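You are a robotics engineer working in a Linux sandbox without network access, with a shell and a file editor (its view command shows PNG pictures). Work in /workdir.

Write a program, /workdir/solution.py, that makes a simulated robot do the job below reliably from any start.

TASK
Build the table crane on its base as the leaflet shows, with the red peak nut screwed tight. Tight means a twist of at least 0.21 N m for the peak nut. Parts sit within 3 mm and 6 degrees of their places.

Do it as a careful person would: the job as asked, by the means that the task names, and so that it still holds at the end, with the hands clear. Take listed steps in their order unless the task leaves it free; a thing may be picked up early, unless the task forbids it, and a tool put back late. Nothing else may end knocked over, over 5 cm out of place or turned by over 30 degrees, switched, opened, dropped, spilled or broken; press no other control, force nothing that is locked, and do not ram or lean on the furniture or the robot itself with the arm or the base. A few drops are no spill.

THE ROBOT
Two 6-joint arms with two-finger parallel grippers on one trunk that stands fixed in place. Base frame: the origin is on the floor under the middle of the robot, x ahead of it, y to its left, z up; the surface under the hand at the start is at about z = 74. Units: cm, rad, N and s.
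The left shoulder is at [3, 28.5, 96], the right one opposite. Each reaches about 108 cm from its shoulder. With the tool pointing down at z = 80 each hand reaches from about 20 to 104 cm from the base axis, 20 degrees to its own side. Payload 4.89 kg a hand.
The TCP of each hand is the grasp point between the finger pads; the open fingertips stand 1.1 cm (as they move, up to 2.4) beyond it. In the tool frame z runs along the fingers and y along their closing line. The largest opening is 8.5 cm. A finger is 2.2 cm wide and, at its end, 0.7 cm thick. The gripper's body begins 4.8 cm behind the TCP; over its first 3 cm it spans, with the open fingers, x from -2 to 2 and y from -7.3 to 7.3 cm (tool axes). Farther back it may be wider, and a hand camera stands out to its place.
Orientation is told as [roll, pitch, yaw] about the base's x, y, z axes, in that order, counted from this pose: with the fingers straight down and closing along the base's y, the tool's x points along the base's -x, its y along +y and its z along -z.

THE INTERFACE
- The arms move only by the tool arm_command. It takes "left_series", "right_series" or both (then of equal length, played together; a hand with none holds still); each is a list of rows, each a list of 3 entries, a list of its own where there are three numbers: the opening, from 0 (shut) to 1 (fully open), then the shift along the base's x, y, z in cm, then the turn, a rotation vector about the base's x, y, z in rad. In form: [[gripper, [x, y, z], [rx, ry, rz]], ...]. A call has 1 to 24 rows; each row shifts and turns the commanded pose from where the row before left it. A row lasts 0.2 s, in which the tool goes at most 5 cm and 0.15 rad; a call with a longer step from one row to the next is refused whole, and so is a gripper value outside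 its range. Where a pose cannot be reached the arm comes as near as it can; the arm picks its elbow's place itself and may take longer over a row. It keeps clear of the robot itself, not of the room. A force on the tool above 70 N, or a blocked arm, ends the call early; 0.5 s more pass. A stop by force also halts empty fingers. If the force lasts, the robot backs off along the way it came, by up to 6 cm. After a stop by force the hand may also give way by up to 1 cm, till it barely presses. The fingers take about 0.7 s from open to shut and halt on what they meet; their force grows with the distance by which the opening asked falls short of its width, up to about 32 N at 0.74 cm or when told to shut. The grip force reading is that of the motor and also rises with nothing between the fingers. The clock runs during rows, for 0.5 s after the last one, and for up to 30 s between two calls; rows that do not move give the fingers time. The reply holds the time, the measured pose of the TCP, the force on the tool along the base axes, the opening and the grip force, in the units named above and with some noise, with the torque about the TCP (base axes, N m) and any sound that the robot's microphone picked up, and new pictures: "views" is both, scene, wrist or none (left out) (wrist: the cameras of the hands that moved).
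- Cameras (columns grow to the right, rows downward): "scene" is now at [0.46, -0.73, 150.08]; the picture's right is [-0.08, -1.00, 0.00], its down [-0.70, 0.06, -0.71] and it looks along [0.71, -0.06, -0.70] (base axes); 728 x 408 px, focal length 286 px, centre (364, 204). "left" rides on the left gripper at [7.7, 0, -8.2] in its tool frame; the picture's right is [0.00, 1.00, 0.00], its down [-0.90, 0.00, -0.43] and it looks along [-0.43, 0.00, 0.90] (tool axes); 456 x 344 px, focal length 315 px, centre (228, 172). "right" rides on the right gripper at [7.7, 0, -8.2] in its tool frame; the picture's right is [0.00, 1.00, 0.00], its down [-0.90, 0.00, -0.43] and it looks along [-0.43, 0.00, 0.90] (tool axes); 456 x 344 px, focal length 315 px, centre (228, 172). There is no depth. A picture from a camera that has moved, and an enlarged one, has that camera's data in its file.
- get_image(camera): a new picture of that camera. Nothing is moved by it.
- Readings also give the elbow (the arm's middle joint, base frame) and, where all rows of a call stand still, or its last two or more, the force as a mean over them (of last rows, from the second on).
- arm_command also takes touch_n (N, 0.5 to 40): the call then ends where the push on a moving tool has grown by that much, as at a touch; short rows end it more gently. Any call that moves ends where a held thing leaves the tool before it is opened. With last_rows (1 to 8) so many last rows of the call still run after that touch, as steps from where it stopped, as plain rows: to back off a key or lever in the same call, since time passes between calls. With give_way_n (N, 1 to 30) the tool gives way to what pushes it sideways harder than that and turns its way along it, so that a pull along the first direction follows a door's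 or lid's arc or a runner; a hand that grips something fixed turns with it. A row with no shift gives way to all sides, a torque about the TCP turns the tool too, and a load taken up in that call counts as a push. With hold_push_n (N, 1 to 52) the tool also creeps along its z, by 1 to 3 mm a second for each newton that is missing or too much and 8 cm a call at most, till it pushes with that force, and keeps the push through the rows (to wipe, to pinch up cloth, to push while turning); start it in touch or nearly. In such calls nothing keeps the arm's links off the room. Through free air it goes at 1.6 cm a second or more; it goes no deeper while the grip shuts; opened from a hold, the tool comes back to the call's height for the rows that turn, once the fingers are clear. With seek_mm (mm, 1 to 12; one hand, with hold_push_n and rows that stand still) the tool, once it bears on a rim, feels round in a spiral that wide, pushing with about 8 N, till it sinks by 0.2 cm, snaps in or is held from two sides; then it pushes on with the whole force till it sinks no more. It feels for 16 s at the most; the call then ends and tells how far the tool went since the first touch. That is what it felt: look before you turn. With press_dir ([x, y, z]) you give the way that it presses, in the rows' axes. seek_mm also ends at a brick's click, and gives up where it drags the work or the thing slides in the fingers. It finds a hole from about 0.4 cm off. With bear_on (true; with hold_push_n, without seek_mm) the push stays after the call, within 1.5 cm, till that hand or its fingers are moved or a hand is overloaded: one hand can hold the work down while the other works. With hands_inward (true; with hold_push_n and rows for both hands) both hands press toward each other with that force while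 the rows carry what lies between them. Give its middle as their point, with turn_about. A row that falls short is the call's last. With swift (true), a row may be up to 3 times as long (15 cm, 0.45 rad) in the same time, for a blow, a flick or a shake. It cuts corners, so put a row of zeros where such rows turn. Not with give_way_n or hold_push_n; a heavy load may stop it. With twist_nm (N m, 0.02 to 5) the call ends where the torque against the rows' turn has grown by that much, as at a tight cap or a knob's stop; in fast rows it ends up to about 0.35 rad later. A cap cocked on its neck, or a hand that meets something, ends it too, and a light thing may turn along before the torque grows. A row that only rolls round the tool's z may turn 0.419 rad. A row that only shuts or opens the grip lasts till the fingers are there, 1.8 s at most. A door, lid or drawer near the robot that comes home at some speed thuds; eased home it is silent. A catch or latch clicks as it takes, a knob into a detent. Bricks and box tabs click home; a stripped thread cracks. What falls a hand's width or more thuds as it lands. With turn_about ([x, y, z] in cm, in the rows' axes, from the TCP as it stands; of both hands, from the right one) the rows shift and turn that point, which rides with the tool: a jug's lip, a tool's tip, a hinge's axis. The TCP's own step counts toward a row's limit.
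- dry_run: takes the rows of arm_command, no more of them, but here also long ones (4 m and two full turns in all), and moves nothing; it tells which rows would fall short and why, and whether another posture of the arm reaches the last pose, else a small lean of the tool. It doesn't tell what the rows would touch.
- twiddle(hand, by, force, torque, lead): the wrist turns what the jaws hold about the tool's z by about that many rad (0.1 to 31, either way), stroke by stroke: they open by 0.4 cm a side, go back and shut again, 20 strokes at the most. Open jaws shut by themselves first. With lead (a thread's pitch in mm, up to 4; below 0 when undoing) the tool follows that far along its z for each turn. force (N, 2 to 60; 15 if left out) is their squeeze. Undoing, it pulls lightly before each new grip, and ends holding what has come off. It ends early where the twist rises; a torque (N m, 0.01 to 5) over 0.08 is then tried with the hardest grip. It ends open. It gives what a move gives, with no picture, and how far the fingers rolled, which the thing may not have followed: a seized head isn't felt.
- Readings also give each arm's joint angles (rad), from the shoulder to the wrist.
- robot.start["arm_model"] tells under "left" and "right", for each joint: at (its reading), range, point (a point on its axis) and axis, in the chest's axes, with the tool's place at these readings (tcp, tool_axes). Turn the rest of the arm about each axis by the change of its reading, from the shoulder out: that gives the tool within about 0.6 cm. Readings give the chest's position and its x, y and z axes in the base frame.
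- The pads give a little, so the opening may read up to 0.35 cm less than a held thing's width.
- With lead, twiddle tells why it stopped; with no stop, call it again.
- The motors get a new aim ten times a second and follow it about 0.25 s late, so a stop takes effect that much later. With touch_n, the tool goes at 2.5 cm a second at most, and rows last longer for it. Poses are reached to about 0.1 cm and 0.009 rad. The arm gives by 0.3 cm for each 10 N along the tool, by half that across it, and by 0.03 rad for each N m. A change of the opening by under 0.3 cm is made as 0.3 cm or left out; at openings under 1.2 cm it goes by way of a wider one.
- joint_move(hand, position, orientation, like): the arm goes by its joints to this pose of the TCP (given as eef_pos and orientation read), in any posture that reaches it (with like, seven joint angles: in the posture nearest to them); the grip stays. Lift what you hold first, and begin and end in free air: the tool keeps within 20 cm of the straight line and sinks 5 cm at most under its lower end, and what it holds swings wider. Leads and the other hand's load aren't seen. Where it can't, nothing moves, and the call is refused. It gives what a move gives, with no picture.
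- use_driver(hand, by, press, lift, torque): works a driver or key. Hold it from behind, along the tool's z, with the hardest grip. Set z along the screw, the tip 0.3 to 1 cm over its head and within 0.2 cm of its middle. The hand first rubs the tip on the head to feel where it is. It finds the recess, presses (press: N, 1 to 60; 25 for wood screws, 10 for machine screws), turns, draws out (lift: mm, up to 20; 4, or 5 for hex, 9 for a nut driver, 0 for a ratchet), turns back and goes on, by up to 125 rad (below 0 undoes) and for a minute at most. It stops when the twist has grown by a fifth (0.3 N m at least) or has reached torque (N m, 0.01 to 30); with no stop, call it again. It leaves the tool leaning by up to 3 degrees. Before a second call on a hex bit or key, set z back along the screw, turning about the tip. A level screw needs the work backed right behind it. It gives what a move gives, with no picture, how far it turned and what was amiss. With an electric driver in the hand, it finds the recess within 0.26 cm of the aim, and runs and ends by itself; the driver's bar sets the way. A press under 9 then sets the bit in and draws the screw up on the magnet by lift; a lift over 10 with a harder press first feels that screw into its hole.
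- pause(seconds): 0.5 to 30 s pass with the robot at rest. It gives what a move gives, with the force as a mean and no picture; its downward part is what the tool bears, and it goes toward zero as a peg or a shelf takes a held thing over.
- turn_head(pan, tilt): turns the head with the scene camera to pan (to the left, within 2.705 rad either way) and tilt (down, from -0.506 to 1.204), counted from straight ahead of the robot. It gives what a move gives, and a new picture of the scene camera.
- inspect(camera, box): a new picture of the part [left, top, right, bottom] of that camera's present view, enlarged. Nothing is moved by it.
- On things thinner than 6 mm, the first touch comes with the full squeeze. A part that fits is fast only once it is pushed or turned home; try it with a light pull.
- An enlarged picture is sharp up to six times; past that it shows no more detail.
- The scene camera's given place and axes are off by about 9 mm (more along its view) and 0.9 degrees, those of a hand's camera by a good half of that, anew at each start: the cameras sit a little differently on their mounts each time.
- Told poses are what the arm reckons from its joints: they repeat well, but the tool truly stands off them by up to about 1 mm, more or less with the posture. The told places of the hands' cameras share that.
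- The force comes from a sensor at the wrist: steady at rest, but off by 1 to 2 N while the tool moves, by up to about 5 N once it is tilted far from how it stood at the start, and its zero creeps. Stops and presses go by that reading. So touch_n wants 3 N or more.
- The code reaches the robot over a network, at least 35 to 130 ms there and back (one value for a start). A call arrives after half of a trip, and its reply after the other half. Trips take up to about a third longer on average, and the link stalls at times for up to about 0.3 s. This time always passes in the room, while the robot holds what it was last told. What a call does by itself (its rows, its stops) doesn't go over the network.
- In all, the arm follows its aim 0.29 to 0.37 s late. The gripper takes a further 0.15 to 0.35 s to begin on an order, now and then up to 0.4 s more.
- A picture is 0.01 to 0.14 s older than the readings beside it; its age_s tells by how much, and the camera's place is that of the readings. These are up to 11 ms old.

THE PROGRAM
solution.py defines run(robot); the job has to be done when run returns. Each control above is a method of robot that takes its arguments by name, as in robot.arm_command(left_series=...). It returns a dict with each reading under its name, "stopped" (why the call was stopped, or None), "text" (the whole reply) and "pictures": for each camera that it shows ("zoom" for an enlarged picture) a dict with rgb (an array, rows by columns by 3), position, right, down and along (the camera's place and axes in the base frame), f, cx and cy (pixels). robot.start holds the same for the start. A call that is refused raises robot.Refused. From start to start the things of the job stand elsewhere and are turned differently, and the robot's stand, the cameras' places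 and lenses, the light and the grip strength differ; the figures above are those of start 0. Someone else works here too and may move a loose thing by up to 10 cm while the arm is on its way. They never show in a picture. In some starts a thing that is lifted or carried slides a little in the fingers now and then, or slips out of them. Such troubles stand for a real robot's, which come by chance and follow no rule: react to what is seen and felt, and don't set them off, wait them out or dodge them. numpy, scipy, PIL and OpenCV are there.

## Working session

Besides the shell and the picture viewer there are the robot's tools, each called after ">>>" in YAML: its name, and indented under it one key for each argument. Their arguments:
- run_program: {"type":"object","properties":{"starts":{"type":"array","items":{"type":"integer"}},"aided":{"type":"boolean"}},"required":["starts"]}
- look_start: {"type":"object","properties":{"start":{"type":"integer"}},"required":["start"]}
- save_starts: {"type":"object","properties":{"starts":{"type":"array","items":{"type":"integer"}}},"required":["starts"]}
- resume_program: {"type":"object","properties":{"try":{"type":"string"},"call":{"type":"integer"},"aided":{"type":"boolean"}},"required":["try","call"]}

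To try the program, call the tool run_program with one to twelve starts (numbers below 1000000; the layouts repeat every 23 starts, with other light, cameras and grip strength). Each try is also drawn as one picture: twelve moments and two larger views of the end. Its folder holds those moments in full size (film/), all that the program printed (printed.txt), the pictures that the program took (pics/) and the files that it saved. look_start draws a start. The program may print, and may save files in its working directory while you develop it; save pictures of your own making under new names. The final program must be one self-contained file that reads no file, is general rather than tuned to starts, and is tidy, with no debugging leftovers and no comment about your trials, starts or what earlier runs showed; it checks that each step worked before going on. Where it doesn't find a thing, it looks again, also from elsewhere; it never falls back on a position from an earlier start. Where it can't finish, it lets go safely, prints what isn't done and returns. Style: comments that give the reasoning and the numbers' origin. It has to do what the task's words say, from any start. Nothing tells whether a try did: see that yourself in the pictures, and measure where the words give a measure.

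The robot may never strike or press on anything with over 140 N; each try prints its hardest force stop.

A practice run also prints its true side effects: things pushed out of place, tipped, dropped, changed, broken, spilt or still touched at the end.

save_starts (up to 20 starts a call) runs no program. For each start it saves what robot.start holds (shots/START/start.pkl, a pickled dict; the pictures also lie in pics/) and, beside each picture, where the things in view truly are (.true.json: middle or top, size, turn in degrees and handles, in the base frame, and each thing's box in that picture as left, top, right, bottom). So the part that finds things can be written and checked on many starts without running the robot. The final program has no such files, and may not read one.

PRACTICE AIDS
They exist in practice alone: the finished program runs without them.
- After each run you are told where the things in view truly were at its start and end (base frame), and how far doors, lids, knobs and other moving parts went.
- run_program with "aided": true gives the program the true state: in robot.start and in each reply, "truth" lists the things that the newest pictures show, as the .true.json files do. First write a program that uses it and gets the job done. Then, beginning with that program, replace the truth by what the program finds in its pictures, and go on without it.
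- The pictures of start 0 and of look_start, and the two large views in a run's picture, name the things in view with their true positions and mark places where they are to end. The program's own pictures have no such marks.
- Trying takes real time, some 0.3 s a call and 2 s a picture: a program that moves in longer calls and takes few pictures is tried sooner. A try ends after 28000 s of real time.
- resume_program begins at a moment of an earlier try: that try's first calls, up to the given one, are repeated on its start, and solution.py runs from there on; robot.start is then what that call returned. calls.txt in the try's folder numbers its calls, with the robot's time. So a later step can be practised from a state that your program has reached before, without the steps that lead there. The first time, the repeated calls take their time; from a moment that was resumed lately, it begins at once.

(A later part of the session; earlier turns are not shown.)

```bash
cd /workdir && cat src/c_body.py src/d_world.py src/e_hand.py
```

```text
# --------------------------------------------------------- the robot's body

FULL_GAP = 8.53    # the gap that the fingers read when told to open fully
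SLACK = .5         # room between each pad and the part as the fingers go round it
# Fingers straight down, closing along the base's y: the zero of the told orientations.
FINGERS_DOWN = np.diag([-1., 1., -1.])


def fingertip(gap):
    """How far the tips stand beyond the TCP.  Each finger swings on a link of 5.7 cm."""
    return math.sqrt(5.7 ** 2 - (gap / 2 - .6) ** 2) - 3.28


def chain(a, b, radius, xs=(0,)):
    """Balls along a link from a to b, given as (y, z) in the tool frame."""
    steps = np.linspace(0, 1, int(math.dist(a, b) / (1.3 * radius)) + 2)
    return [(x, *(np.array(a) * (1 - t) + np.array(b) * t), radius) for t in steps for x in xs]


def pad_balls(gap):
    """Balls (x, y, z, radius) that fill both pads: 2.2 wide, 3.75 long, 0.7 thick at the end and 1 behind it."""
    y, tip = gap / 2, fingertip(gap)
    one = np.array(chain((y + .37, tip - .33), (y + .37, tip - .6), .37, (-.77, -.26, .26, .77))
                   + chain((y + .52, tip - 1.1), (y + .55, tip - 3.5), .52, (-.62, 0, .62)))
    return np.vstack([one, one * [1, -1, 1, 1]])


def gripper_balls(gap):
    """Balls that fill the rest of the gripper, measured in side views of it."""
    y, tip = gap / 2, fingertip(gap)
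    knuckle, corner = (y + .65, tip - 4.3), (y + 2.4, tip - 4.8)
    elbow = (5.4 + .11 * gap, -6.1 - .28 * gap)
    one = np.array(chain(knuckle, (1.3, -7.6), .65, (-1.3, 0, 1.3)) + chain(knuckle, corner, .7, (-.7, .7))
                   + chain(corner, elbow, .8, (-1, 0, 1)) + chain(elbow, (3, -8.3), .9))
    palm = [(x, y, -5.9, 1.15) for x in (-.9, .9) for y in (-1.5, 0, 1.5)] + [(0, -2, -8, 2.2), (0, 2, -8, 2.2)]
    barrel = [(2.3 * math.cos(t), 2.3 * math.sin(t), -11, 1.6) for t in np.arange(8) * math.pi / 4]
    barrel += [(0, 0, z, 4.2) for z in (-14, -17, -20)]
    cameras = [(8.3, 0, -9.5, 2.1), (5.5, 0, -11.3, 1.2)] + [(-4.3, y, z, 1.4) for y in (-.8, .8) for z in (-9, -11)]
    return np.vstack([one, one * [1, -1, 1, 1], palm, barrel, cameras])


class Grip:
    """A way to hold a part: the tool's pose in the part's frame."""

    def __init__(self, tool, width, cost):
        self.tool, self.width, self.cost = tool, width, cost
        self.pitch = math.acos(np.clip(-tool[2, 2], -1, 1))
        self.open = width + 2 * SLACK


def list_grips(shape):
    """Grips on each pair of faces, from all sides and at several depths."""
    grips = []
    for axis, middle, half, cost in shape.faces:
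        width, tip = 2 * half[axis], fingertip(2 * half[axis])
        spots = middle + grid(*[[0] if k == axis else spread(half[k] - .05, .12) for k in range(3)])
        # A good grip has 3.5 cm^2 of the face under the pads, or all of a smaller one.
        size = 4 * np.prod(half) / half[axis]
        enough = min(3.5 / size, 1)
        balls = np.vstack([pad_balls(width + 2 * SLACK), gripper_balls(width)])
        start = -UP if axis < 2 else np.array([1., 0, 0])
        # A half turn of the part stands in for a half turn of the hand.
        signs = (1,) if len(shape.alike) > 1 and axis < 2 else (1, -1)
        for sign, angle in itertools.product(signs, np.arange(-170, 181, 10) * DEG):
            y = sign * np.eye(3)[axis]
            z = turn(angle * y) @ start
            R = np.c_[np.cross(y, z), y, z]
            # The small round parts need the pads off centre, to keep their corners off the table when tilted.
            slides = (0, -.35, .35) if shape.round and 25 * DEG < abs(angle) < 65 * DEG else (0,)
            for depth, slide in itertools.product((1.3, .9, .55, .25, 0, -.3), slides):
                tool = pose(middle + R @ [slide, 0, depth - tip], R)
                local = apply(inverse(tool), spots)
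                under = (np.abs(local[:, 0]) < 1.1) & (local[:, 2] < tip) & (local[:, 2] > tip - 3.75)
                share = min(under.mean() / enough, 1)
                if share < (.7 if size < 1.3 else .37):
                    continue
                points = apply(tool, balls[:, :3])
                if min((prism_distance(points - p[:3], p[3:6], p[6]) - balls[:, 3]).min() for p in shape.prisms) > .25:
                    grips.append(Grip(tool, width, cost + 1 - share + .05 * abs(depth - .9) + .1 * abs(slide)))
    return grips


class Arm:
    """The arm's links, from the robot's own model.  The elbow stays up and the wrist points outward."""

    def __init__(self, start, side):
        model, chest = start['arm_model'][side], np.array(start['chest position'])
        root, shoulder, _, elbow, wrist1, wrist2, wrist3 = np.array(model['point']) + chest
        across = np.array(model['axis'][1])
        self.root = root
        self.offsets = [(p - root) @ across for p in (shoulder, elbow, wrist2)]
        self.upper = length(np.cross(elbow - shoulder, across))
        self.fore = length(np.cross(wrist1 - elbow, across))
        z = np.array(model['tool_axes'][2])
        self.wrist = length(np.cross(wrist3 - wrist2, z))
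        self.hand = (np.array(model['tcp']) + chest - wrist2) @ z
        self.roll_limit = model['range'][6][1] - .08

    def frame(self, p, z):
        """For tools at p pointing along z: the wrist's centre, the arm plane's normal, the wrist link's direction."""
        centre = p - self.hand * z
        d = centre - self.root
        far = np.maximum(np.hypot(d[:, 0], d[:, 1]), 20)
        heading = np.arctan2(d[:, 1], d[:, 0]) - np.arcsin(self.offsets[2] / far)
        across = np.c_[-np.sin(heading), np.cos(heading), 0 * heading]
        return centre, across, unit(np.cross(z, across))

    def rolls(self, T):
        """The last joint's angle: zero with the camera on the robot's side."""
        link = self.frame(T[:, :3, 3], T[:, :3, 2])[2]
        return np.arctan2((link * T[:, :3, 1]).sum(1), -(link * T[:, :3, 0]).sum(1))

    def tools(self, p, z, roll):
        link = self.frame(p, z)[2]
        side = np.cross(link, z)
        c, s = np.cos(roll)[:, None], np.sin(roll)[:, None]
        return pose(p, np.stack([s * side - c * link, c * side + s * link, z], 2))

    def spare(self, T):
        """How much farther the arm could stretch; negative also where the wrist can't take the pose."""
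        centre, across, link = self.frame(T[:, :3, 3], T[:, :3, 2])
        span = np.linalg.norm(centre - self.wrist * link - self.offsets[2] * across - self.root, axis=1)
        # Within 30 degrees of the plane's normal the wrist swings wildly for small turns of the tool.
        wrist_ok = (np.abs((T[:, :3, 2] * across).sum(1)) < .87) & (np.abs(self.rolls(T)) < self.roll_limit)
        return np.where(wrist_ok & (span > 25), self.upper + self.fore - span, -1.)

    def balls(self, T):
        """Centres (poses x balls x 3) and radii of balls that cover the arm from the elbow to the wrist."""
        centre, across, link = self.frame(T[:, :3, 3], T[:, :3, 2])
        second = centre - self.wrist * link
        first = second + (self.offsets[1] - self.offsets[2]) * across
        shoulder = self.root + self.offsets[1] * across
        span = np.linalg.norm(first - shoulder, axis=1, keepdims=True)
        out = (first - shoulder) / span
        along = np.minimum((span ** 2 + self.upper ** 2 - self.fore ** 2) / (2 * span), self.upper)
        elbow = shoulder + along * out + np.sqrt(self.upper ** 2 - along ** 2) * np.cross(out, across)
        inward = unit(second - first)
        centres = [centre, centre - 2.5 * T[:, :3, 2], centre - 5 * link, second, second - 2.5 * link,
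                   first - 2.5 * inward, first + 4 * inward, first + 8 * inward]
        centres += [first + t * (elbow - first) for t in np.linspace(0, 1, 10)]
        return np.stack(centres, 1), np.r_[np.full(8, 4.8), np.linspace(4.8, 5.5, 9), 7.5]


# ------------------------------------------------- the table and what is on it

class Thing:
    """One part, where it is believed to be."""

    def __init__(self, shape, T):
        self.shape, self.pose = shape, T
        self.built = False

    @property
    def middle(self):
        return apply(self.pose, self.shape.middle[None])[0]


class World:
    def __init__(self, table):
        self.table = table
        self.things = []
        # The foot of the leaflet, which leans away from the robot.
        self.back = math.inf

    def all(self, name):
        return [t for t in self.things if t.shape.name == name]

    def room(self, points, radii, things, floor=True):
        """For each set of balls (sets x balls x 3), its least distance from the things and the table, up to 3 cm."""
        height = points[..., 2] - self.table
        # The leaflet leans back by about 20 degrees; 14 is on the safe side.
        room = np.minimum(self.back + .25 * height - points[..., 0] - radii, 3)
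        if floor:
            # The table's height is known best of all, so room above it counts double.
            room = np.minimum(room, 2 * (height - radii) - .15)
        for thing in things:
            near = np.linalg.norm(points - thing.middle, axis=-1) < thing.shape.radius + radii + 3
            if near.any():
                prisms = thing.shape.prisms
                local = apply(inverse(thing.pose), points[near])[:, None] - prisms[:, :3]
                distance = prism_distance(local, prisms[:, 3:6], prisms[:, 6]).min(1)
                room[near] = np.minimum(room[near], distance - np.broadcast_to(radii, near.shape)[near])
        return room.min(-1)

    def hand_room(self, arm, tools, gap, things, load=None):
        """The least room round the arm and its load (balls in the tool frame) for each tool pose."""
        # The farther from the pads, the less exact the model; the balls grow by that doubt.
        balls = [pad_balls(gap), gripper_balls(gap) + [0, 0, 0, .25]]
        balls = np.vstack(balls if load is None else balls + [load])
        centres, radii = arm.balls(tools)
        points = np.concatenate([apply(tools, balls[:, :3]), centres], 1)
        return self.room(points, np.r_[balls[:, 3], radii + .7], things)


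def carried(shape, tool_in_part):
    """The balls of a held part, in the tool frame."""
    return np.c_[apply(inverse(tool_in_part), shape.balls[:, :3]), shape.balls[:, 3]]


# ------------------------------------------------------------------- a hand

ROW_CM, ROW_RAD = 4.6, .138    # a little under what a row may do


class Dropped(Trouble):
    """The part has left the fingers."""


def line(A, B):
    """Poses from A to B, finely spaced, along a straight line and about one axis."""
    distance, angle = apart(A, B)
    t = np.linspace(0, 1, int(max(distance / .5, angle / .015)) + 2)[:, None]
    R = turn(t * turn_vector(B[:3, :3] @ A[:3, :3].T)) @ A[:3, :3]
    return pose(A[:3, 3] * (1 - t) + B[:3, 3] * t, R)


def row_poses(leg, slow=1.):
    """Picks the rows' ends from finely spaced poses.  The first and last row are short: the arm lags and would cut corners."""
    turns = np.linalg.norm(turn_vector(leg[1:, :3, :3] @ np.swapaxes(leg[:-1, :3, :3], 1, 2)), axis=1)
    shifts = np.linalg.norm(np.diff(leg[:, :3, 3], axis=0), axis=1)
    clock = np.r_[0, np.cumsum(np.maximum(shifts / ROW_CM, turns / ROW_RAD) * slow + 1e-9)]
    if clock[-1] < .35:
        return leg[-1:]
    shares = np.r_[.35, np.ones(max(0, math.ceil(clock[-1] - .7))), .35]
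    poses = []
    for at in np.interp(np.cumsum(shares) / shares.sum() * clock[-1], clock, np.arange(len(leg))):
        i = min(int(at), len(leg) - 2)
        A, B, t = leg[i], leg[i + 1], at - i
        poses.append(pose(A[:3, 3] * (1 - t) + B[:3, 3] * t, turn(t * turn_vector(B[:3, :3] @ A[:3, :3].T)) @ A[:3, :3]))
    return np.array(poses)


class Hand:
    def __init__(self, robot, side):
        self.robot, self.side = robot, side
        self.arm = Arm(robot.start, side)
        self.opening = 1.
        self.holds = None    # the part in the fingers
        self.grip = None     # the tool's pose in that part's frame
        self.read(robot.start)

    def read(self, reply):
        R = Rotation.from_euler('xyz', reply[self.side + '_orientation']).as_matrix()
        self.tool = pose(reply[self.side + '_eef_pos'], R @ FINGERS_DOWN)
        self.gap = reply[self.side + '_finger_gap']
        self.force = np.array(reply[self.side + '_wrist_force'])
        if self.holds:
            self.holds.pose = self.tool @ inverse(self.grip)
        return reply

    def rows(self, rows, **options):
        """Runs rows of (shift, turn); tells why they were stopped, if they were."""
        series = [[self.opening, [float(x) for x in shift], [float(x) for x in angle]] for shift, angle in rows]
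        reply = self.read(self.robot.arm_command(**{self.side + '_series': series}, **options))
        if self.holds and self.opening == 0 and (self.gap < .5 or 'left the tool' in (reply['stopped'] or '')):
            raise Dropped('the %s left the fingers' % self.holds.shape.name)
        return reply['stopped']

    def follow(self, legs, slow=1., **options):
        """Moves along the legs.  A row of rest at the end lets the arm settle on its aim."""
        poses = np.concatenate([row_poses(leg, slow) for leg in legs] + [legs[-1][-1:]])
        before = np.concatenate([legs[0][:1], poses[:-1]])
        rows = list(zip(poses[:, :3, 3] - before[:, :3, 3],
                        turn_vector(poses[:, :3, :3] @ np.swapaxes(before[:, :3, :3], 1, 2))))
        for part in np.array_split(np.arange(len(rows)), math.ceil(len(rows) / 24)):
            stopped = self.rows([rows[i] for i in part], **options)
            if stopped:
                return stopped
        return None

    def straight(self, T, slow=1., **options):
        return self.follow([line(self.tool, T)], slow, **options)

    def set_gap(self, gap):
        """Sets the fingers and waits for them.  A gap of 0 grips with full force."""
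        self.opening = min(gap / FULL_GAP, 1.)
        self.rows([(np.zeros(3), np.zeros(3))])
```

```bash
cd /workdir && cat src/f_plan.py; cat solution.py
```

```text
# ------------------------------------------------------------------ planning

MOST_TILT = 62 * DEG    # beyond this the wrist comes down to the table
LEAST_SPARE = .5        # stretch kept in hand, as the elbow is slow near straight
WAY_ROOM = 1.3          # room kept on the way between places
LIFT = 2.5              # height above a grip or a place at which a way begins or ends


def tilts(tools):
    return np.arccos(np.clip(-tools[..., 2, 2], -1, 1))


def level_pads(shape, tools, roll=0.):
    """Whether the pads close about level.  A round part would roll away from others; one with flat sides may lie askew."""
    return np.abs(tools[:, 2, 1]) < (.1 if shape.round else .55) + roll


def arm_line(arm, A, B):
    """Poses from A to B with the last joint turning evenly, so that it never meets its end stop."""
    roll = arm.rolls(np.array([A, B]))
    angle = abs(roll[1] - roll[0]) + 1.2 * length(A[:3, 2] - B[:3, 2])
    t = np.linspace(0, 1, int(max(apart(A, B)[0] / 1.2, angle / .07)) + 2)
    mixed = np.multiply.outer(1 - t, A) + np.multiply.outer(t, B)
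    return arm.tools(mixed[:, :3, 3], unit(mixed[:, :3, 2]), roll[0] * (1 - t) + roll[1] * t)


def find_way(world, arm, A, B, gap, things, load=None):
    """Legs of a short, free way from A to B, or None."""
    ends = np.array([A, B])
    end_room = world.hand_room(arm, ends, gap, things, load)
    end_spare = min(arm.spare(ends).min(), LEAST_SPARE) - .05
    rolls = arm.rolls(ends)
    known = {}

    def free(P, Q):
        key = P.tobytes() + Q.tobytes()
        if key not in known:
            leg = arm_line(arm, P, Q)
            known[key] = None
            if arm.spare(leg).min() > end_spare:
                # Near its ends a way can't have more room than they have.
                away = np.linalg.norm(leg[:, None, :3, 3] - ends[:, :3, 3], axis=2)
                needed = np.minimum(WAY_ROOM, (end_room - .1 + .1 * away).min(1))
                if all((world.hand_room(arm, leg[k], gap, things, load) >= needed[k]).all()
                       for k in (slice(2, None, 5), slice(None))):
                    known[key] = leg
        return known[key]

    def corner(k, d):
        """End k shifted by d, and drawn in toward the shoulder as far as the reach demands."""
        p = ends[k, :3, 3] + d - np.arange(0, 25, 1.5)[:, None] * unit((ends[k, :3, 3] - arm.root) * [1, 1, 0])
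        tools = arm.tools(p, np.tile(ends[k, :3, 2], (len(p), 1)), np.full(len(p), rolls[k]))
        return tools[np.argmax(arm.spare(tools) > LEAST_SPARE + .3)]

    def ways():
        yield [A, B]
        low = min(A[2, 3], B[2, 3])
        levels = world.table + np.array([7, 10, 13, 17, 22, 28, 34, 40, 47])
        for z in levels[levels > low + 1]:
            above = [corner(k, (z - T[2, 3]) * UP) if z > T[2, 3] + .5 else T for k, T in enumerate(ends)]
            yield from ([A, above[0], B], [A, above[1], B], [A, *above, B])
        # Out from under the jib, or round the tower: corners drawn by lot.
        lots = np.random.default_rng(0)
        exits = [[corner(k, d) for d in lots.uniform([-16, -16, 0], [8, 16, 14], (40, 3))] for k in (0, 1)]
        exits = [[T] + [Q for Q in drawn if free(*[(T, Q), (Q, T)][k]) is not None][:6]
                 for k, (T, drawn) in enumerate(zip(ends, exits))]
        for P, Q, z in itertools.product(*exits, levels[[3, 6, 8]]):
            above = [corner(k, T[:3, 3] - ends[k, :3, 3] + max(z - T[2, 3], 0) * UP) for k, T in enumerate((P, Q))]
            yield [A, P, *above, Q, B]

    for stops in ways():
        pairs = [(P, Q) for P, Q in zip(stops, stops[1:]) if sum(apart(P, Q)) > 1e-3] or [(A, B)]
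        if all(free(P, Q) is not None for P, Q in pairs):
            return [free(P, Q) for P, Q in pairs]
    return None


def stance_costs(world, arm, shape, T, grips, things, rise, rolls=(0,), open_sky=False):
    """For each grip on a part at T: the cost of the best tool pose (inf if there is none), and that pose.

    The hand has to be free to rise that far from it.  A roll tips the hand about its x axis for more reach;
    the part then rights itself between the closing pads.  open_sky asks for a free way straight up.
    """
    tips = [pose([0, 0, fingertip(g.width) - .5]) for g in grips]
    rolled = np.array([[g.tool @ tip @ pose([0, 0, -g.width / 2 * abs(a)], turn([a, 0, 0])) @ inverse(tip)
                        for a in rolls] for g, tip in zip(grips, tips)])
    tools = (T @ shape.alike[None, :, None] @ rolled[:, None]).reshape(-1, 4, 4)
    count = len(shape.alike) * len(rolls)
    roll = np.abs(np.resize(rolls, len(tools)))
    ok = (tilts(tools) < MOST_TILT) & level_pads(shape, tools, roll)
    cost = np.full(len(tools), np.inf)
    for gap in {g.open for g in grips}:
        i = np.flatnonzero(ok & np.repeat([g.open == gap for g in grips], count))
        spare = np.minimum(arm.spare(tools[i]), arm.spare(shifted(tools[i], rise * UP)))
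        i, spare = i[spare > LEAST_SPARE], spare[spare > LEAST_SPARE]
        room = np.full(len(i), np.inf)
        for up in (0, rise / 2, rise, *((8, 13, 18, 23) if open_sky else ())):
            if len(i):
                room = np.minimum(room, world.hand_room(arm, shifted(tools[i], up * UP), gap, things))
                i, spare, room = i[room > .15], spare[room > .15], room[room > .15]
        cost[i] = (.8 * tilts(tools[i]) ** 2 + 8 * roll[i] + .6 * np.maximum(0, 1 - room / .6)
                   + .4 * np.maximum(0, 1 - spare / 2.5) + .03 * arm.rolls(tools[i]) ** 2)
    cost, tools = cost.reshape(len(grips), count), tools.reshape(len(grips), count, 4, 4)
    best = cost.argmin(1)
    return cost.min(1), tools[np.arange(len(grips)), best]


class Move:
    """One carry: a hand takes a part with a grip at pick and lets go of it at place."""

    def __init__(self, cost, hand, thing, grip, pick, place, final):
        self.cost, self.hand, self.thing, self.grip = cost, hand, thing, grip
        self.pick, self.place, self.final = pick, place, final


class Planner:
    def __init__(self, world, hands):
        self.world, self.hands = world, hands
        self.spots = np.zeros((0, 2))    # places on the table where a part may be set down

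    def others(self, thing):
        return [t for t in self.world.things if t is not thing]

    def options(self, shape, T, things, rise=LIFT, pitch=math.pi, **more):
        """For each hand, the cost of every grip on a part at T, and the tool poses."""
        ks = [k for k, g in enumerate(shape.grips) if g.pitch <= pitch]
        found = {}
        for hand in self.hands:
            cost, tools = np.full(len(shape.grips), np.inf), np.zeros((len(shape.grips), 4, 4))
            cost[ks], tools[ks] = stance_costs(self.world, hand.arm, shape, T, [shape.grips[k] for k in ks], things, rise, **more)
            found[hand] = (cost, tools)
        return found

    def picks(self, thing, things=None, **more):
        """Options to take a part where it is, with rolled hands if no level hand does well."""
        things = self.others(thing) if things is None else things
        found = self.options(thing.shape, thing.pose, things, **more)
        if min(cost.min() for cost, _ in found.values()) > .8:
            found = self.options(thing.shape, thing.pose, things, rolls=np.arange(-15, 16, 5) * DEG, **more)
        own = np.array([g.cost for g in thing.shape.grips])
        return {hand: (cost + own, tools) for hand, (cost, tools) in found.items()}

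    def direct(self, thing, picks, places):
        """Moves that take a part to its place with one grip, the best first."""
        moves = []
        for hand in self.hands:
            cost = picks[hand][0] + places[hand][0]
            moves += [Move(cost[k], hand, thing, thing.shape.grips[k], picks[hand][1][k], places[hand][1][k], True)
                      for k in np.argsort(cost)[:4] if np.isfinite(cost[k])]
        return sorted(moves, key=lambda move: move.cost)

    def free_spots(self, thing, things, count=14):
        """Well spaced spots on the table, those with much room and near the part first."""
        points = np.c_[self.spots, np.full(len(self.spots), self.world.table)]
        room = np.full(len(points), 9. + thing.shape.radius)
        for other in things:
            for ball in apply(other.pose, other.shape.balls[::3, :3]):
                room = np.minimum(room, np.linalg.norm(points[:, :2] - ball[:2], axis=1))
        merit = room - .08 * np.linalg.norm(points - thing.middle, axis=1) - .15 * np.maximum(points[:, 0] - 74, 0)
        spots = []
        while len(spots) < count and merit.max() > -np.inf:
            spots.append(points[merit.argmax()])
            merit[np.linalg.norm(points - spots[-1], axis=1) < 6] = -np.inf
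        return spots

    def detour(self, thing, picks, places, ahead=()):
        """A move that sets a part down where, or as, it can be taken to its place next.

        ahead: parts of the crane that will stand by then.
        """
        shape, world = thing.shape, self.world
        own = np.array([g.cost for g in shape.grips])
        now, then = self.others(thing), self.others(thing) + list(ahead)
        plans = []
        for rest in shape.rests:
            level = rest_costs(shape, rest)
            first = {hand: picks[hand][0] + level for hand in self.hands}
            second = {hand: places[hand][0] + level + own for hand in self.hands}
            cost1, cost2 = (min(c.min() for c in costs.values()) for costs in (first, second))
            # With no grip from there to the place, it is still a gain to leave the part more upright.
            if np.isinf(cost2) and lean(rest) < lean(thing.pose) - .3:
                cost2, second = 10 + lean(rest), None
            if np.isfinite(cost1 + cost2):
                plans.append((cost1 + cost2, rest, first, second))
        for ideal, rest, first, second in sorted(plans, key=lambda plan: plan[0]):
            best = None
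            for rank, spot in enumerate(self.free_spots(thing, then)):
                for yaw in np.arange(0, 360, 30) * DEG:
                    T = spin(yaw) @ rest
                    T[:3, 3] += spot - apply(T, shape.middle[None])[0] * [1, 1, 0]
                    if world.room(apply(T, shape.balls[:, :3])[None], shape.balls[:, 3], now, floor=False)[0] < 1.5:
                        continue
                    cost1, hand, k, tool = self.best_stance(shape, T, now, first, {h: picks[h][0] for h in first})
                    if np.isinf(cost1) or (best and cost1 > best.cost):
                        continue
                    cost2 = self.best_stance(shape, T, then, second, {h: places[h][0] + own for h in second},
                                             open_sky=True)[0] if second else 10 + lean(rest)
                    if np.isfinite(cost2) and (best is None or cost1 + cost2 + .05 * rank < best.cost):
                        best = Move(cost1 + cost2 + .05 * rank, hand, thing, shape.grips[k], picks[hand][1][k], tool, False)
                if best and best.cost < ideal + .15 + .15 * rank:
                    break
            if best:
                return best
        return None

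    def best_stance(self, shape, T, things, promise, dues, **more):
        """Tries the most promising grips on a part at T.  Gives cost (with its dues), hand, grip number and tool pose."""
        best = (np.inf, None, None, None)
        for hand in self.hands:
            ks = [k for k in np.argsort(promise[hand])[:6] if np.isfinite(promise[hand][k])]
            if ks:
                cost, tools = stance_costs(self.world, hand.arm, shape, T, [shape.grips[k] for k in ks], things, LIFT, **more)
                cost += dues[hand][ks]
                if cost.min() < best[0]:
                    best = (cost.min(), hand, ks[cost.argmin()], tools[cost.argmin()])
        return best


def rest_costs(shape, rest):
    """What each grip costs at the least on a part that lies so on an empty table."""
    costs = []
    for grip in shape.grips:
        tools = rest @ shape.alike @ grip.tool
        balls = np.vstack([pad_balls(grip.open), gripper_balls(grip.open) + [0, 0, 0, .25]])
        low = (apply(tools, balls[:, :3])[..., 2] - balls[:, 3]).min(1)
        ok = (tilts(tools) < MOST_TILT) & level_pads(shape, tools) & (low > .15)
        costs.append(np.where(ok, .8 * tilts(tools) ** 2, np.inf).min())
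    return np.array(costs)


import sys; sys.path.insert(0,'/workdir/dev')
from ex import *
MOUNT=pose([7.7,0,-8.15],turn([-0.3492,-0.3489,1.5423]))
def viewpoint(w,h,X,dist,like):
    zs=[-UP]+[np.array([np.sin(t)*np.cos(a),np.sin(t)*np.sin(a),-np.cos(t)]) for t in(15*DEG,30*DEG,45*DEG) for a in np.arange(8)*45*DEG]
    z=np.repeat(zs,13,0); roll=np.tile(np.linspace(-2.7,2.7,13),len(zs))
    T=h.arm.tools(X-10*z,z,roll); aim=apply(MOUNT,dist*unit([[0,-.08,1]]))[0]
    T[:,:3,3]=X-T[:,:3,:3]@aim
    ok=(h.arm.spare(T)>1)&(w.hand_room(h.arm,T,FULL_GAP,w.things)>2)
    c=np.linalg.norm(turn_vector(T[:,:3,:3]@like.T),axis=1)+100*~ok
    return T[c.argmin()]
def run(robot):
    class R: pass
    x=Ex(robot,0,[200,0,74]); w=x.w
    w.things=[Thing(x.K[n],T) for n,T in [truth.topose(x.K,t) for t in {tuple(t['centre']):t for t in robot.start['truth']}.values()]]
    x.park(x.H['right'])
    for side,sg in(('left',1),('right',-1)):
        h=x.H[side]
        for (px,py,pz,tilt) in[(64,36,108,-12),(80,36,106,0),(76,6,106,0),(64,6,108,-12)]:
            T=pose([px,sg*py,pz],turn([0,-tilt*DEG,0])@FINGERS_DOWN); x.go(h,T); x.pic(h,'survey')
        B=w.all('base')[0].pose[:3,3]+1.5*UP
        for roll,tilt,d in[(0,0,30),(1.5,0,24),(0,35,24),(-1.5,0,24)]:
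            out=unit((B-h.arm.root)*[1,1,0]); z=np.sin(tilt*DEG)*out-np.cos(tilt*DEG)*UP
            x.go(h,viewpoint(w,h,B,d,h.arm.tools(B[None],z[None],np.array([roll]))[0,:3,:3])); x.pic(h,'cal')
        if side=='left': x.park(h)
```

```bash
cd /workdir && cat dev/ex.py dev/truth.py dev/rec.py dev/show.py; cat dev/geo.py dev/fit0.py; cat dev/t2.py
```

```text
from crane import *
import truth,rec,pickle
np.set_printoptions(precision=2,suppress=True,linewidth=200)
PLACES=[('slab',(5.8,0,1)),('slab',(-5.8,0,1)),('slab',(5.8,0,2.6)),('slab',(-5.8,0,2.6)),('mast',(0,0,1.6)),('mast',(0,0,7)),('mast',(0,0,12.4)),('deck',(0,0,17.8)),('jib',(0,0,20.1)),('nut',(0,0,22.3)),('hook',(17.5,0,21.1)),('winch',(-5.7,0,20.5)),('cab',(0,-3.9,20.1)),('counterweight',(-8.95,0,20.5)),('counterweight',(-10.75,0,20.5))]
DEPTH=dict(slab=2.8,mast=1.2,deck=1.2,jib=3.2,nut=1,hook=5,winch=.8,cab=1,counterweight=.8)
class Ex:
    def __init__(s,robot,lay,stand):
        s.r=rec.Rec(robot); s.K=make_kit(); s.w=truth.world(s.K,lay); s.w.things.append(Thing(s.K['stand'],pose(stand)))
        s.H={h:Hand(s.r,h) for h in('left','right')}
    def say(s,h,tag,*a):
        r=s.r.last; snd=[l for l in r['text'].split('\n') if 'sound' in l.lower() or 'hear' in l.lower() or 'click' in l]
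        print('%3d %6.1f'%(s.r.n,s.r.t),h.side[0],tag,*a,'F',h.force,'gap',h.gap,(r['stopped'] or '')[:40],*snd)
    def go(s,h,T,gap=None):
        if gap is not None: h.opening=min(gap/FULL_GAP,1)
        oth=[t for t in s.w.things if t is not h.holds]
        way=find_way(s.w,h.arm,h.tool,T,max(h.gap,h.opening*FULL_GAP),oth,carried(h.holds.shape,h.grip) if h.holds else None)
        if way is None: raise Trouble('no way')
        st=h.follow(way)
        if st or apart(h.tool,T)[0]>.25: s.say(h,'GO',apart(h.tool,T))
    def park(s,h):
        T=h.arm.tools(np.array([[42,48 if h.side=='left' else -48,108.]]),-UP[None],np.zeros(1))[0]
        if apart(h.tool,T)[0]>3: s.go(h,T)
    def pic(s,h,tag,box=None):
        s.r.tag=tag; s.r.note('world',h.side,h.tool,h.gap,[(t.shape.name,t.pose,t is h.holds) for t in s.w.things])
        s.r.get_image(camera=h.side) if box is None else s.r.inspect(camera=h.side,box=box)
    def plan(s,t,G,rise,filt=lambda g:True,hands=None):
        oth=[o for o in s.w.things if o is not t]; best=[]; gr=[g for g in t.shape.grips if filt(g)]
        for rolls in((0,),np.array([-15,-10,-5,5,10,15])*DEG):
            for h in hands or s.H.values():
                c1,T1=stance_costs(s.w,h.arm,t.shape,t.pose,gr,oth,LIFT,rolls)
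                c2,T2=stance_costs(s.w,h.arm,t.shape,G,gr,oth,rise)
                c=c1+c2+[g.cost for g in gr]; k=c.argmin()
                if np.isfinite(c[k]): best.append((c[k],h.side,gr[k],T1[k],T2[k]))
            if best: break
        return min(best,key=lambda b:b[0]) if best else None
    def pick(s,h,t,g,T):
        for o in s.H.values():
            if o is not h: s.park(o)
        s.go(h,T@pose([0,0,-8]) if h.arm.spare((T@pose([0,0,-8]))[None])[0]>.5 else shifted(T,4*UP),g.open); s.pic(h,'pre '+t.shape.name)
        h.straight(shifted(T,3*UP)); h.straight(T,touch_n=6); s.say(h,'down',h.tool[:3,3]-T[:3,3])
        h.set_gap(0); s.say(h,'shut'); h.holds=t; h.grip=g.tool
        h.straight(shifted(h.tool,LIFT*UP),2); s.say(h,'lift'); s.pic(h,'lift '+t.shape.name)
    def place(s,h,g,T,rise,push=15,release=True):
        t=h.holds
        s.go(h,shifted(T,rise*UP)); h.straight(shifted(T,rise*UP)); s.pic(h,'hover '+t.shape.name); s.say(h,'hover',h.tool[:3,3]-T[:3,3])
        h.straight(shifted(T,-.4*UP),touch_n=3); s.say(h,'touch',h.tool[:3,3]-T[:3,3])
        for f in push if isinstance(push,list) else [push]:
            h.straight(shifted(T,-.8*UP),12,touch_n=f); s.say(h,'push%d'%f,h.tool[:3,3]-T[:3,3])
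        if release: s.release(h,g,T)
    def release(s,h,g,T):
        t=h.holds
        h.set_gap(g.open); t.pose=T@inverse(g.tool); h.holds=None
        h.straight(shifted(h.tool,3*UP)); s.pic(h,'after '+t.shape.name)
        tr=[x for x in s.r.last.get('truth',[]) if truth.NAMES.get(x['name'])==t.shape.name]
        if tr:
            x=min(tr,key=lambda x:length(np.array(x['centre'])-t.middle)); print('    true',x['centre'],x['yaw'],x['tilt'],'want',apply(t.pose,np.array([truth.CEN[t.shape.name]]))[0],round(np.degrees(np.arctan2(t.pose[1,0],t.pose[0,0]))))
    def step(s,n,at,**k):
        G=s.w.all('base')[0].pose@pose(at); rise=DEPTH[n]+1
        ps=[(s.plan(t,G,rise),t) for t in s.w.all(n) if not t.built]
        (c,side,g,T1,T2),t=min([p for p in ps if p[0]],key=lambda p:p[0][0]); h=s.H[side]
        print(n,side,'cost %.2f pitch %.0f tilt %.0f %.0f'%(c,g.pitch/DEG,tilts(T1)/DEG,tilts(T2)/DEG),g.tool[:3,3])
        s.pick(h,t,g,T1); s.place(h,g,T2,rise,**k); t.built=True
"""Development only: true poses from the practice aids."""
import json,numpy as np
import crane as C
NAMES={'ballast slab':'slab','counterweight':'counterweight','crane base':'base','crane cab':'cab','crane jib':'jib','crane winch':'winch','hook block':'hook','mast section':'mast','peak nut':'nut','slewing deck':'deck'}
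CEN={'slab':(0,0,.8),'counterweight':(0,0,1.5),'base':(0,0,1.9),'cab':(0,0,1.5),'jib':(3.6,0,1.1),'winch':(0,0,1.5),'hook':(0,0,-1.7),'mast':(0,0,3.3),'nut':(0,0,2.2),'deck':(0,-1.35,2.75)}
def topose(K,t):
    n=NAMES[t['name']]; s=K[n]; yaw=np.radians(t['yaw'])
    if t['tilt']<8:
        R=C.spin(yaw)[:3,:3]
    else:
        r=s.rests[0]; h=np.arctan2(r[1,2],r[0,2]); want=yaw-(np.pi/2-.035 if n=='hook' else 0)
        R=(C.spin(want-h)@r)[:3,:3]
    T=C.pose(np.array(t['centre'])-R@CEN[n],R)
    if t['tilt']>=8: T[2,3]=74+s.rests[0][2,3]
    return n,T
def layout(K,i):
    th={}
    for c in('scene','left','right'):
        for t in json.load(open(f'/workdir/shots/{i%23}/pics/000_{c}.true.json'))['things']: th[(t['name'],tuple(t['centre']))]=t
    return [topose(K,t) for k,t in sorted(th.items())]
def world(K,i):
    w=C.World(74.); w.back=107.5
    w.things=[C.Thing(K[n],T) for n,T in layout(K,i)]
    return w
"""Development only: records every call and reply."""
import pickle,time,numpy as np
class Rec:
    def __init__(s,robot):
        s._r=robot; s.start=robot.start; s.Refused=robot.Refused; s.f=open('rec.pkl','wb'); s.n=0; s.tag=''; s.last=robot.start; s.t=0
        pickle.dump(('start',{},dict(robot.start),''),s.f)
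    def note(s,*a): pickle.dump(('note',a,None,s.tag),s.f); s.f.flush()
    def __getattr__(s,name):
        fn=getattr(s._r,name)
        def call(**k):
            s.n+=1; r=fn(**k); s.last=r; s.t=r.get('t',s.t)
            pickle.dump((name,k,dict(r),s.tag),s.f); s.f.flush()
            return r
        return call
def load(run):
    import glob
    f=open(glob.glob(f'/workdir/runs/{run}*')[0]+'/rec.pkl','rb'); out=[]
    while True:
        try: out.append(pickle.load(f))
        except EOFError: return out
import sys; sys.path.insert(0,'/workdir/dev')
import rec,cv2,numpy as np
from sheet import sheet
def pics(run):
    out=[];n=-1
    for name,k,r,tag in rec.load(run):
        if name=='note': continue
        n+=1
        if name in('get_image','inspect'):
            for c,P in r['pictures'].items(): out.append((n,tag,P))
    return out
if __name__=='__main__':
    ims=[]
    for n,tag,P in pics(sys.argv[1]):
        if len(sys.argv)>2 and not(int(sys.argv[2])<=n<=int(sys.argv[3])): continue
        if len(sys.argv)>4 and sys.argv[4] not in tag: continue
        im=(255*(P['rgb']/255.)**.8).astype('uint8').copy(); cv2.putText(im,'%d %s'%(n,tag),(3,14),0,.5,(255,0,255),1,cv2.LINE_AA); ims.append(im)
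    sheet(ims[:24],'/workdir/pics/o.png',4)
import numpy as np, cv2
from scipy.spatial.transform import Rotation as Rot
def unit(v): v=np.asarray(v,float); return v/np.maximum(np.linalg.norm(v,axis=-1,keepdims=True),1e-12)
def rot(v): return Rot.from_rotvec(v).as_matrix()
def pose(p=(0,0,0),R=None,yaw=0.):
    T=np.eye(4); T[:3,:3]=rot([0,0,yaw]) if R is None else R; T[:3,3]=p; return T
def inv(T): return pose(-T[:3,:3].T@T[:3,3],T[:3,:3].T)
def tr(T,X): return np.asarray(X)@T[:3,:3].T+T[:3,3]
def ring(a,b,r,z,c=(0,0),n=4):
    if r<=0: P=np.array([[a,b],[-a,b],[-a,-b],[a,-b]],float)
    elif r>=min(a,b)-1e-9 and abs(a-b)<1e-9:
        t=np.arange(32)*np.pi/16; P=a*np.stack([np.cos(t),np.sin(t)],1)
    else:
        P=[]
        for k,(sx,sy) in enumerate([(1,1),(-1,1),(-1,-1),(1,-1)]):
            t=(k+np.linspace(0,1,n))*np.pi/2
            P.append(np.stack([sx*(a-r)+r*np.cos(t),sy*(b-r)+r*np.sin(t)],1))
        P=np.vstack(P)
    return np.c_[P+c,np.full(len(P),z)]
class Model:
    def __init__(s,step=.15): s.e=[]; s.solids=[]; s.step=step; s.names=[]; s.cen=[]
    def edge(s,A,B,n1,n2,sharp,name,c):
        if name not in s.names: s.names.append(name); s.cen.append(c)
        L=np.linalg.norm(B-A); n=max(1,int(round(L/s.step)))
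        for t in (np.arange(n)+.5)/n: s.e.append(np.r_[A+t*(B-A),(B-A)/L,n1,n2,sharp,L/n/s.step,s.names.index(name)])
    def loft(s,name,prof,c=(0,0),T=None,bottom=True,solid=True):
        """prof: (z,a,b,r) from the bottom up"""
        Rs=[ring(a,b,r,z,c) for z,a,b,r in prof]
        if T is not None: Rs=[tr(T,r) for r in Rs]
        up=np.array([0,0,1.]) if T is None else T[:3,2]
        N=[unit(np.cross(np.roll(A,-1,0)-A,B-A)) for A,B in zip(Rs,Rs[1:])]
        m=len(Rs[0]); caps=[np.tile(-up,(m,1))]+N+[np.tile(up,(m,1))]
        for k,R in enumerate(Rs):
            if k==0 and not bottom: continue
            for i in range(m): s.edge(R[i],R[(i+1)%m],caps[k][i],caps[k+1][i],1,f'{name}.r{k} z={prof[k][0]} a={prof[k][1]} b={prof[k][2]}',c)
        for k,n in enumerate(N):
            for i in range(m): s.edge(Rs[k][i],Rs[k+1][i],n[i-1],n[i],m==4,f'{name}.s{k} a={prof[k][1]} b={prof[k][2]}',c)
        if solid:
            from scipy.spatial import ConvexHull
            V=np.vstack(Rs); E=np.unique(np.round(ConvexHull(V).equations,5),axis=0)
            s.solids.append((V,E))
        return s
    def rim(s,name,z,a,b,r,c=(0,0),up=1):
        R=ring(a,b,r,z,c); m=len(R); u=np.array([0,0,up*1.])
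        for i in range(m): s.edge(R[i],R[(i+1)%m],u,u,1,f'{name} z={z} a={a} b={b} c={c}',c)
        return s
    def done(s):
        e=np.array(s.e); s.P,s.D,s.N1,s.N2=e[:,0:3],e[:,3:6],e[:,6:9],e[:,9:12]; s.sharp=e[:,12]>0; s.w=e[:,13]; s.g=e[:,14].astype(int); return s
    def hidden(s,X,C):
        out=np.zeros(len(X),bool); d=C-X
        for V,E in s.solids:
            f0=X@E[:,:3].T+E[:,3]+.02; df=d@E[:,:3].T
            with np.errstate(divide='ignore',invalid='ignore'): t=-f0/df
            lo=np.where(df<0,t,-np.inf).max(1); hi=np.where(df>0,t,np.inf).min(1)
            out|=(np.maximum(lo,0)<np.minimum(hi,1))
        return out
    def visible(s,C):
        v=unit(C-s.P); f1=(v*s.N1).sum(1); f2=(v*s.N2).sum(1)
        sil=(f1>0)!=(f2>0); ok=sil|(s.sharp&(np.minimum(f1,f2)>.08))
        i=np.flatnonzero(ok); i=i[~s.hidden(s.P[i],C)]
        return i,sil[i]
class View:
    def __init__(s,P,mode='cam'):
        s.rgb=P['rgb']; s.f=P['f']; s.c=np.array([P['cx'],P['cy']])
        C=np.stack([P['right'],P['down'],P['along']],1); U,_,Vt=np.linalg.svd(C)
        s.told=pose(P['position'],U@Vt); s.T=s.told.copy(); s.hand=P['hand']; s.name=P['name']
        s.tool=pose(P['tcp'],Rot.from_euler('xyz',P['ori']).as_matrix()@np.diag([-1.,1,-1]))
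        if mode=='tcp': s.told=s.tool@pose([7.7,0,-8.15],rot([-0.3492,-0.3489,1.5423])); s.T=s.told.copy()
        s.img=cv2.GaussianBlur(s.rgb.astype(np.float32),(0,0),.8)
    def proj(s,X):
        Y=tr(inv(s.T),X); return s.c+s.f*Y[:,:2]/Y[:,2:],Y
def match(v,m,T,reach,sig=None):
    """edge residuals in px and their jacobian by a world twist about the origin of T"""
    i,sil=m.visible(tr(inv(T),v.T[:3,3]))
    X=tr(T,m.P[i]); u,Y=v.proj(X); u2,_=v.proj(X+.01*m.D[i]@T[:3,:3].T)
    t=u2-u; fs=np.linalg.norm(t,axis=1)*Y[:,2]/v.f/.01; t=unit(t); n=np.stack([-t[:,1],t[:,0]],1)
    H,W=v.img.shape[:2]; ok=(u[:,0]>3)&(u[:,0]<W-4)&(u[:,1]>3)&(u[:,1]<H-4)&(Y[:,2]>1)
    i,sil,X,u,Y,t,n,fs=[a[ok] for a in(i,sil,X,u,Y,t,n,fs)]
    if not len(i): return None
    ppc=v.f/np.median(Y[:,2]); L=int(np.ceil(reach*ppc))+2; o=np.arange(-L,L+1)
    prof=0
    for k in(-1.5,0,1.5):
        q=(u[:,None]-.5+k*t[:,None]+o[None,:,None]*n[:,None]).astype(np.float32)
        prof=prof+cv2.remap(v.img,q[...,0],q[...,1],cv2.INTER_LINEAR,borderMode=cv2.BORDER_REPLICATE)/3
    g=np.linalg.norm(prof[:,2:]-prof[:,:-2],axis=2)/2; o=o[1:-1]
    pk=np.zeros_like(g,bool); pk[:,1:-1]=(g[:,1:-1]>=g[:,:-2])&(g[:,1:-1]>g[:,2:])
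    sc=np.where(pk,np.sqrt(g)*np.exp(-.5*(o/(.6*reach*ppc+.5))**2),0); k=np.clip(sc.argmax(1),1,len(o)-2); a=np.arange(len(i))
    g0,gm,gp=g[a,k],g[a,k-1],g[a,k+1]
    r=o[k]+np.clip(.5*(gm-gp)/np.minimum(gm-2*g0+gp,-1e-6),-.5,.5)
    w=m.w[i]*np.minimum(fs,1)*np.clip((g0-2.5)/8,0,1)*(sc.max(1)>0)
    Jc=v.f/Y[:,2:]*np.c_[n,-(n*Y[:,:2]).sum(1)/Y[:,2]]; Jw=Jc@v.T[:3,:3].T
    return dict(r=r,w=w,Jw=Jw,X=X,i=i,u=u,n=n,ppc=ppc,sil=sil,g=g0)
def draw(v,m,T,img=None,scale=2,gamma=1):
    if img is None: img=cv2.resize((255*(v.rgb/255.)**gamma).astype('uint8'),None,fx=scale,fy=scale,interpolation=cv2.INTER_CUBIC)
    i,sil=m.visible(tr(inv(T),v.T[:3,3])); u,_=v.proj(tr(T,m.P[i]))
    for p in u: cv2.circle(img,tuple(np.round((p*scale-.5)*16).astype(int)),14,(255,0,255),-1,cv2.LINE_AA,4)
    return img
import sys,pickle; sys.path.insert(0,'/workdir/dev')
from geo import *
from models0 import models
from sheet import sheet
np.set_printoptions(precision=3,suppress=True,linewidth=160)
def bundle(items,cal,reaches,M,perview=0,free=()):
    """items: list of [model name,T,views]; cal: hand -> 4x4 correction in the camera frame"""
    hands=sorted(cal)
    for reach in reaches:
        n=6*len(hands)+6*len(items); H=np.zeros((n,n)); g=np.zeros(n); rs=[]
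        for k,(nm,T,vs) in enumerate(items):
            for v in vs:
                v.T=v.told@cal[v.hand]; e=match(v,M[nm],T,reach)
                if e is None: continue
                r=e['r']/e['ppc']; w=e['w']/(1+(r/(.3*reach))**2)**2/.1**2; Jw=e['Jw']/e['ppc']
                J=np.zeros((len(r),n)); a=6*hands.index(v.hand); b=6*len(hands)+6*k
                Rc=v.T[:3,:3]
                J[:,a:a+3]=-Jw@Rc; J[:,a+3:a+6]=-np.cross(e['X']-v.T[:3,3],Jw)@Rc
                J[:,b:b+3]=Jw; J[:,b+3:b+6]=np.cross(e['X']-T[:3,3],Jw)
                H+=J.T@(J*w[:,None]); g+=J.T@(w*r); rs.append(np.median(np.abs(r[e['w']>.5])) if (e['w']>.5).any() else 0)
        for j,h in enumerate(hands):
            x=np.r_[cal[h][:3,3],Rot.from_matrix(cal[h][:3,:3]).as_rotvec()]; W=1/np.array([.4]*3+[.01]*3)**2
            H[6*j+np.arange(6),6*j+np.arange(6)]+=W; g[6*j:6*j+6]-=W*x
        for k,(nm,T,vs) in enumerate(items):
            b=6*len(hands)+6*k
            H[b+np.arange(6),b+np.arange(6)]+=[1,1,1,1e1,1e1,1e1] if nm in('nut','hook') else [1,1,1e2 if 'z' in free else 1e9,1e10,1e10,1]
        d=np.linalg.solve(H,g)
        for j,h in enumerate(hands): cal[h]=cal[h]@pose(d[6*j:6*j+3],rot(d[6*j+3:6*j+6]))
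        for k,it in enumerate(items):
            b=6*len(hands)+6*k; it[1]=pose(it[1][:3,3]+d[b:b+3],rot(d[b+3:b+6])@it[1][:3,:3])
    for nm,T,vs in items:
        for v in vs: v.T=v.told@cal[v.hand]
    return np.array(rs)
def groups(m,T,vs,reach=.15):
    """per edge group: outward growth in x, y, shift in x, y, z"""
    rows={}
    for v in vs:
        e=match(v,m,T,reach)
        if e is None: continue
        Jl=e['Jw']@T[:3,:3]/e['ppc']; P=m.P[e['i']]; G=m.g[e['i']]
        nn=m.N1[e['i']]+m.N2[e['i']]; t=m.D[e['i']]; side=np.cross(t,[0,0,1.]); 
        out=np.where(np.linalg.norm(side,axis=1,keepdims=True)>.5,side,unit(nn*[1,1,0]))
        for j in range(len(G)): rows.setdefault(G[j],[]).append([Jl[j,0]*out[j,0],Jl[j,1]*out[j,1],*Jl[j],e['r'][j]/e['ppc'],e['w'][j]])
    for g in sorted(rows):
        A=np.array(rows[g]); J,r,w=A[:,:5],A[:,5],A[:,6]; x=np.zeros(5)
        if w.sum()<12: continue
        for _ in range(8):
            ww=w/(1+((r-J@x)/.02)**2); x=np.linalg.solve(J.T@(J*ww[:,None])+np.eye(5)*.3,J.T@(ww*r))
        print('   %-42s n=%4d da %+.3f db %+.3f | dx %+.3f dy %+.3f dz %+.3f  mad %.3f'%(m.names[g],w.sum(),*x,np.median(np.abs(r-J@x)[w>.3]) if (w>.3).any() else 9))
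def load(run,mode='cam'):
    L=pickle.load(open(f'/workdir/runs/{run}/log.pkl','rb')); return [View(P,mode) for P in L]
def flat(x,y,yaw): return pose([x,y,74],yaw=np.radians(yaw))
import sys,time; sys.path.insert(0,'/workdir/dev')
from ex import *
class FR: 
    start=pickle.load(open('/workdir/shots/0/start.pkl','rb'))
K=make_kit(); H=[Hand(FR,h) for h in('left','right')]
w=truth.world(K,1); w.things.append(Thing(K['stand'],pose([84.49,-36.8,74])))
B=w.all('base')[0].pose
for n,at in PLACES[:9]:
    t=[t for t in w.all(n) if not t.built][0]; t.pose=B@pose(at); t.built=True
P=Planner(w,H); P.spots=grid(np.arange(61,90,2),np.arange(-44,45,2))
for n,at in PLACES[9:]:
    t=[t for t in w.all(n) if not t.built][0]
    for k in range(4):
        t0=time.time()
        pl=P.options(t.shape,B@pose(at),P.others(t),DEPTH[n]+1,.01 if n=='nut' else 4); pk=P.picks(t); t1=time.time()
        m=(P.direct(t,pk,pl) or [P.detour(t,pk,pl)])[0]
        if m is None: print(n,'no plan',[c.min() for c,_ in pk.values()]); break
        t.pose=m.place@inverse(m.grip.tool)
        print(n,m.hand.side,m.final,'%.2f pitch %.0f tilt %.0f %.0f'%(m.cost,m.grip.pitch/DEG,tilts(m.pick)/DEG,tilts(m.place)/DEG),t.middle,round(lean(t.pose)/DEG),'%.1f %.1f'%(t1-t0,time.time()-t1))
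        if m.final: t.built=True; break
```

View /workdir/start0/pics/000_scene.png

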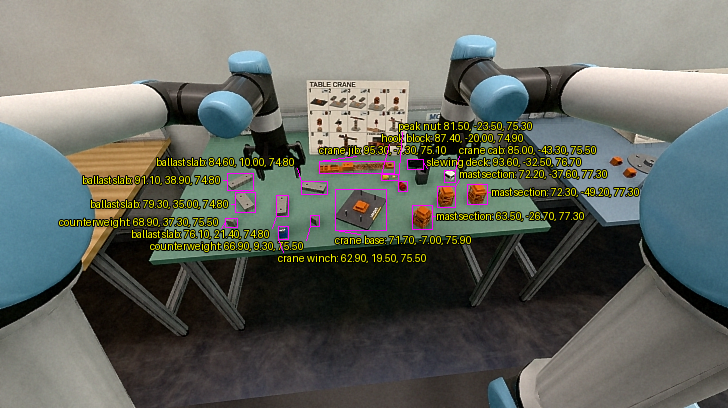

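```bash
cd /workdir && python dev/show.py 011_start2 && cp pics/o.png pics/o2.png && python dev/show.py 011_start18 && cp pics/o.png pics/o18.png; cat dev/sheet.py
```

```text
import sys
from PIL import Image, ImageDraw
import numpy as np
def sheet(files,out,cols=4,gamma=1.0,scale=1.0):
    ims=[Image.open(f).convert('RGB') if isinstance(f,str) else Image.fromarray(f) for f in files]
    if scale!=1: ims=[i.resize((int(i.width*scale),int(i.height*scale)),Image.LANCZOS) for i in ims]
    w=max(i.width for i in ims);h=max(i.height for i in ims)
    W=Image.new('RGB',(w*min(cols,len(ims)),h*((len(ims)+cols-1)//cols)))
    for k,i in enumerate(ims):
        if gamma!=1: i=Image.fromarray((255*(np.asarray(i)/255.)**gamma).astype('uint8'))
        if isinstance(files[k],str): ImageDraw.Draw(i).text((3,3),files[k].split('/')[-1],fill=(255,255,0))
        W.paste(i,((k%cols)*w,(k//cols)*h))
    W.save(out)
if __name__=='__main__':
    sheet(sys.argv[4:],sys.argv[1],int(sys.argv[2]),float(sys.argv[3]))
```

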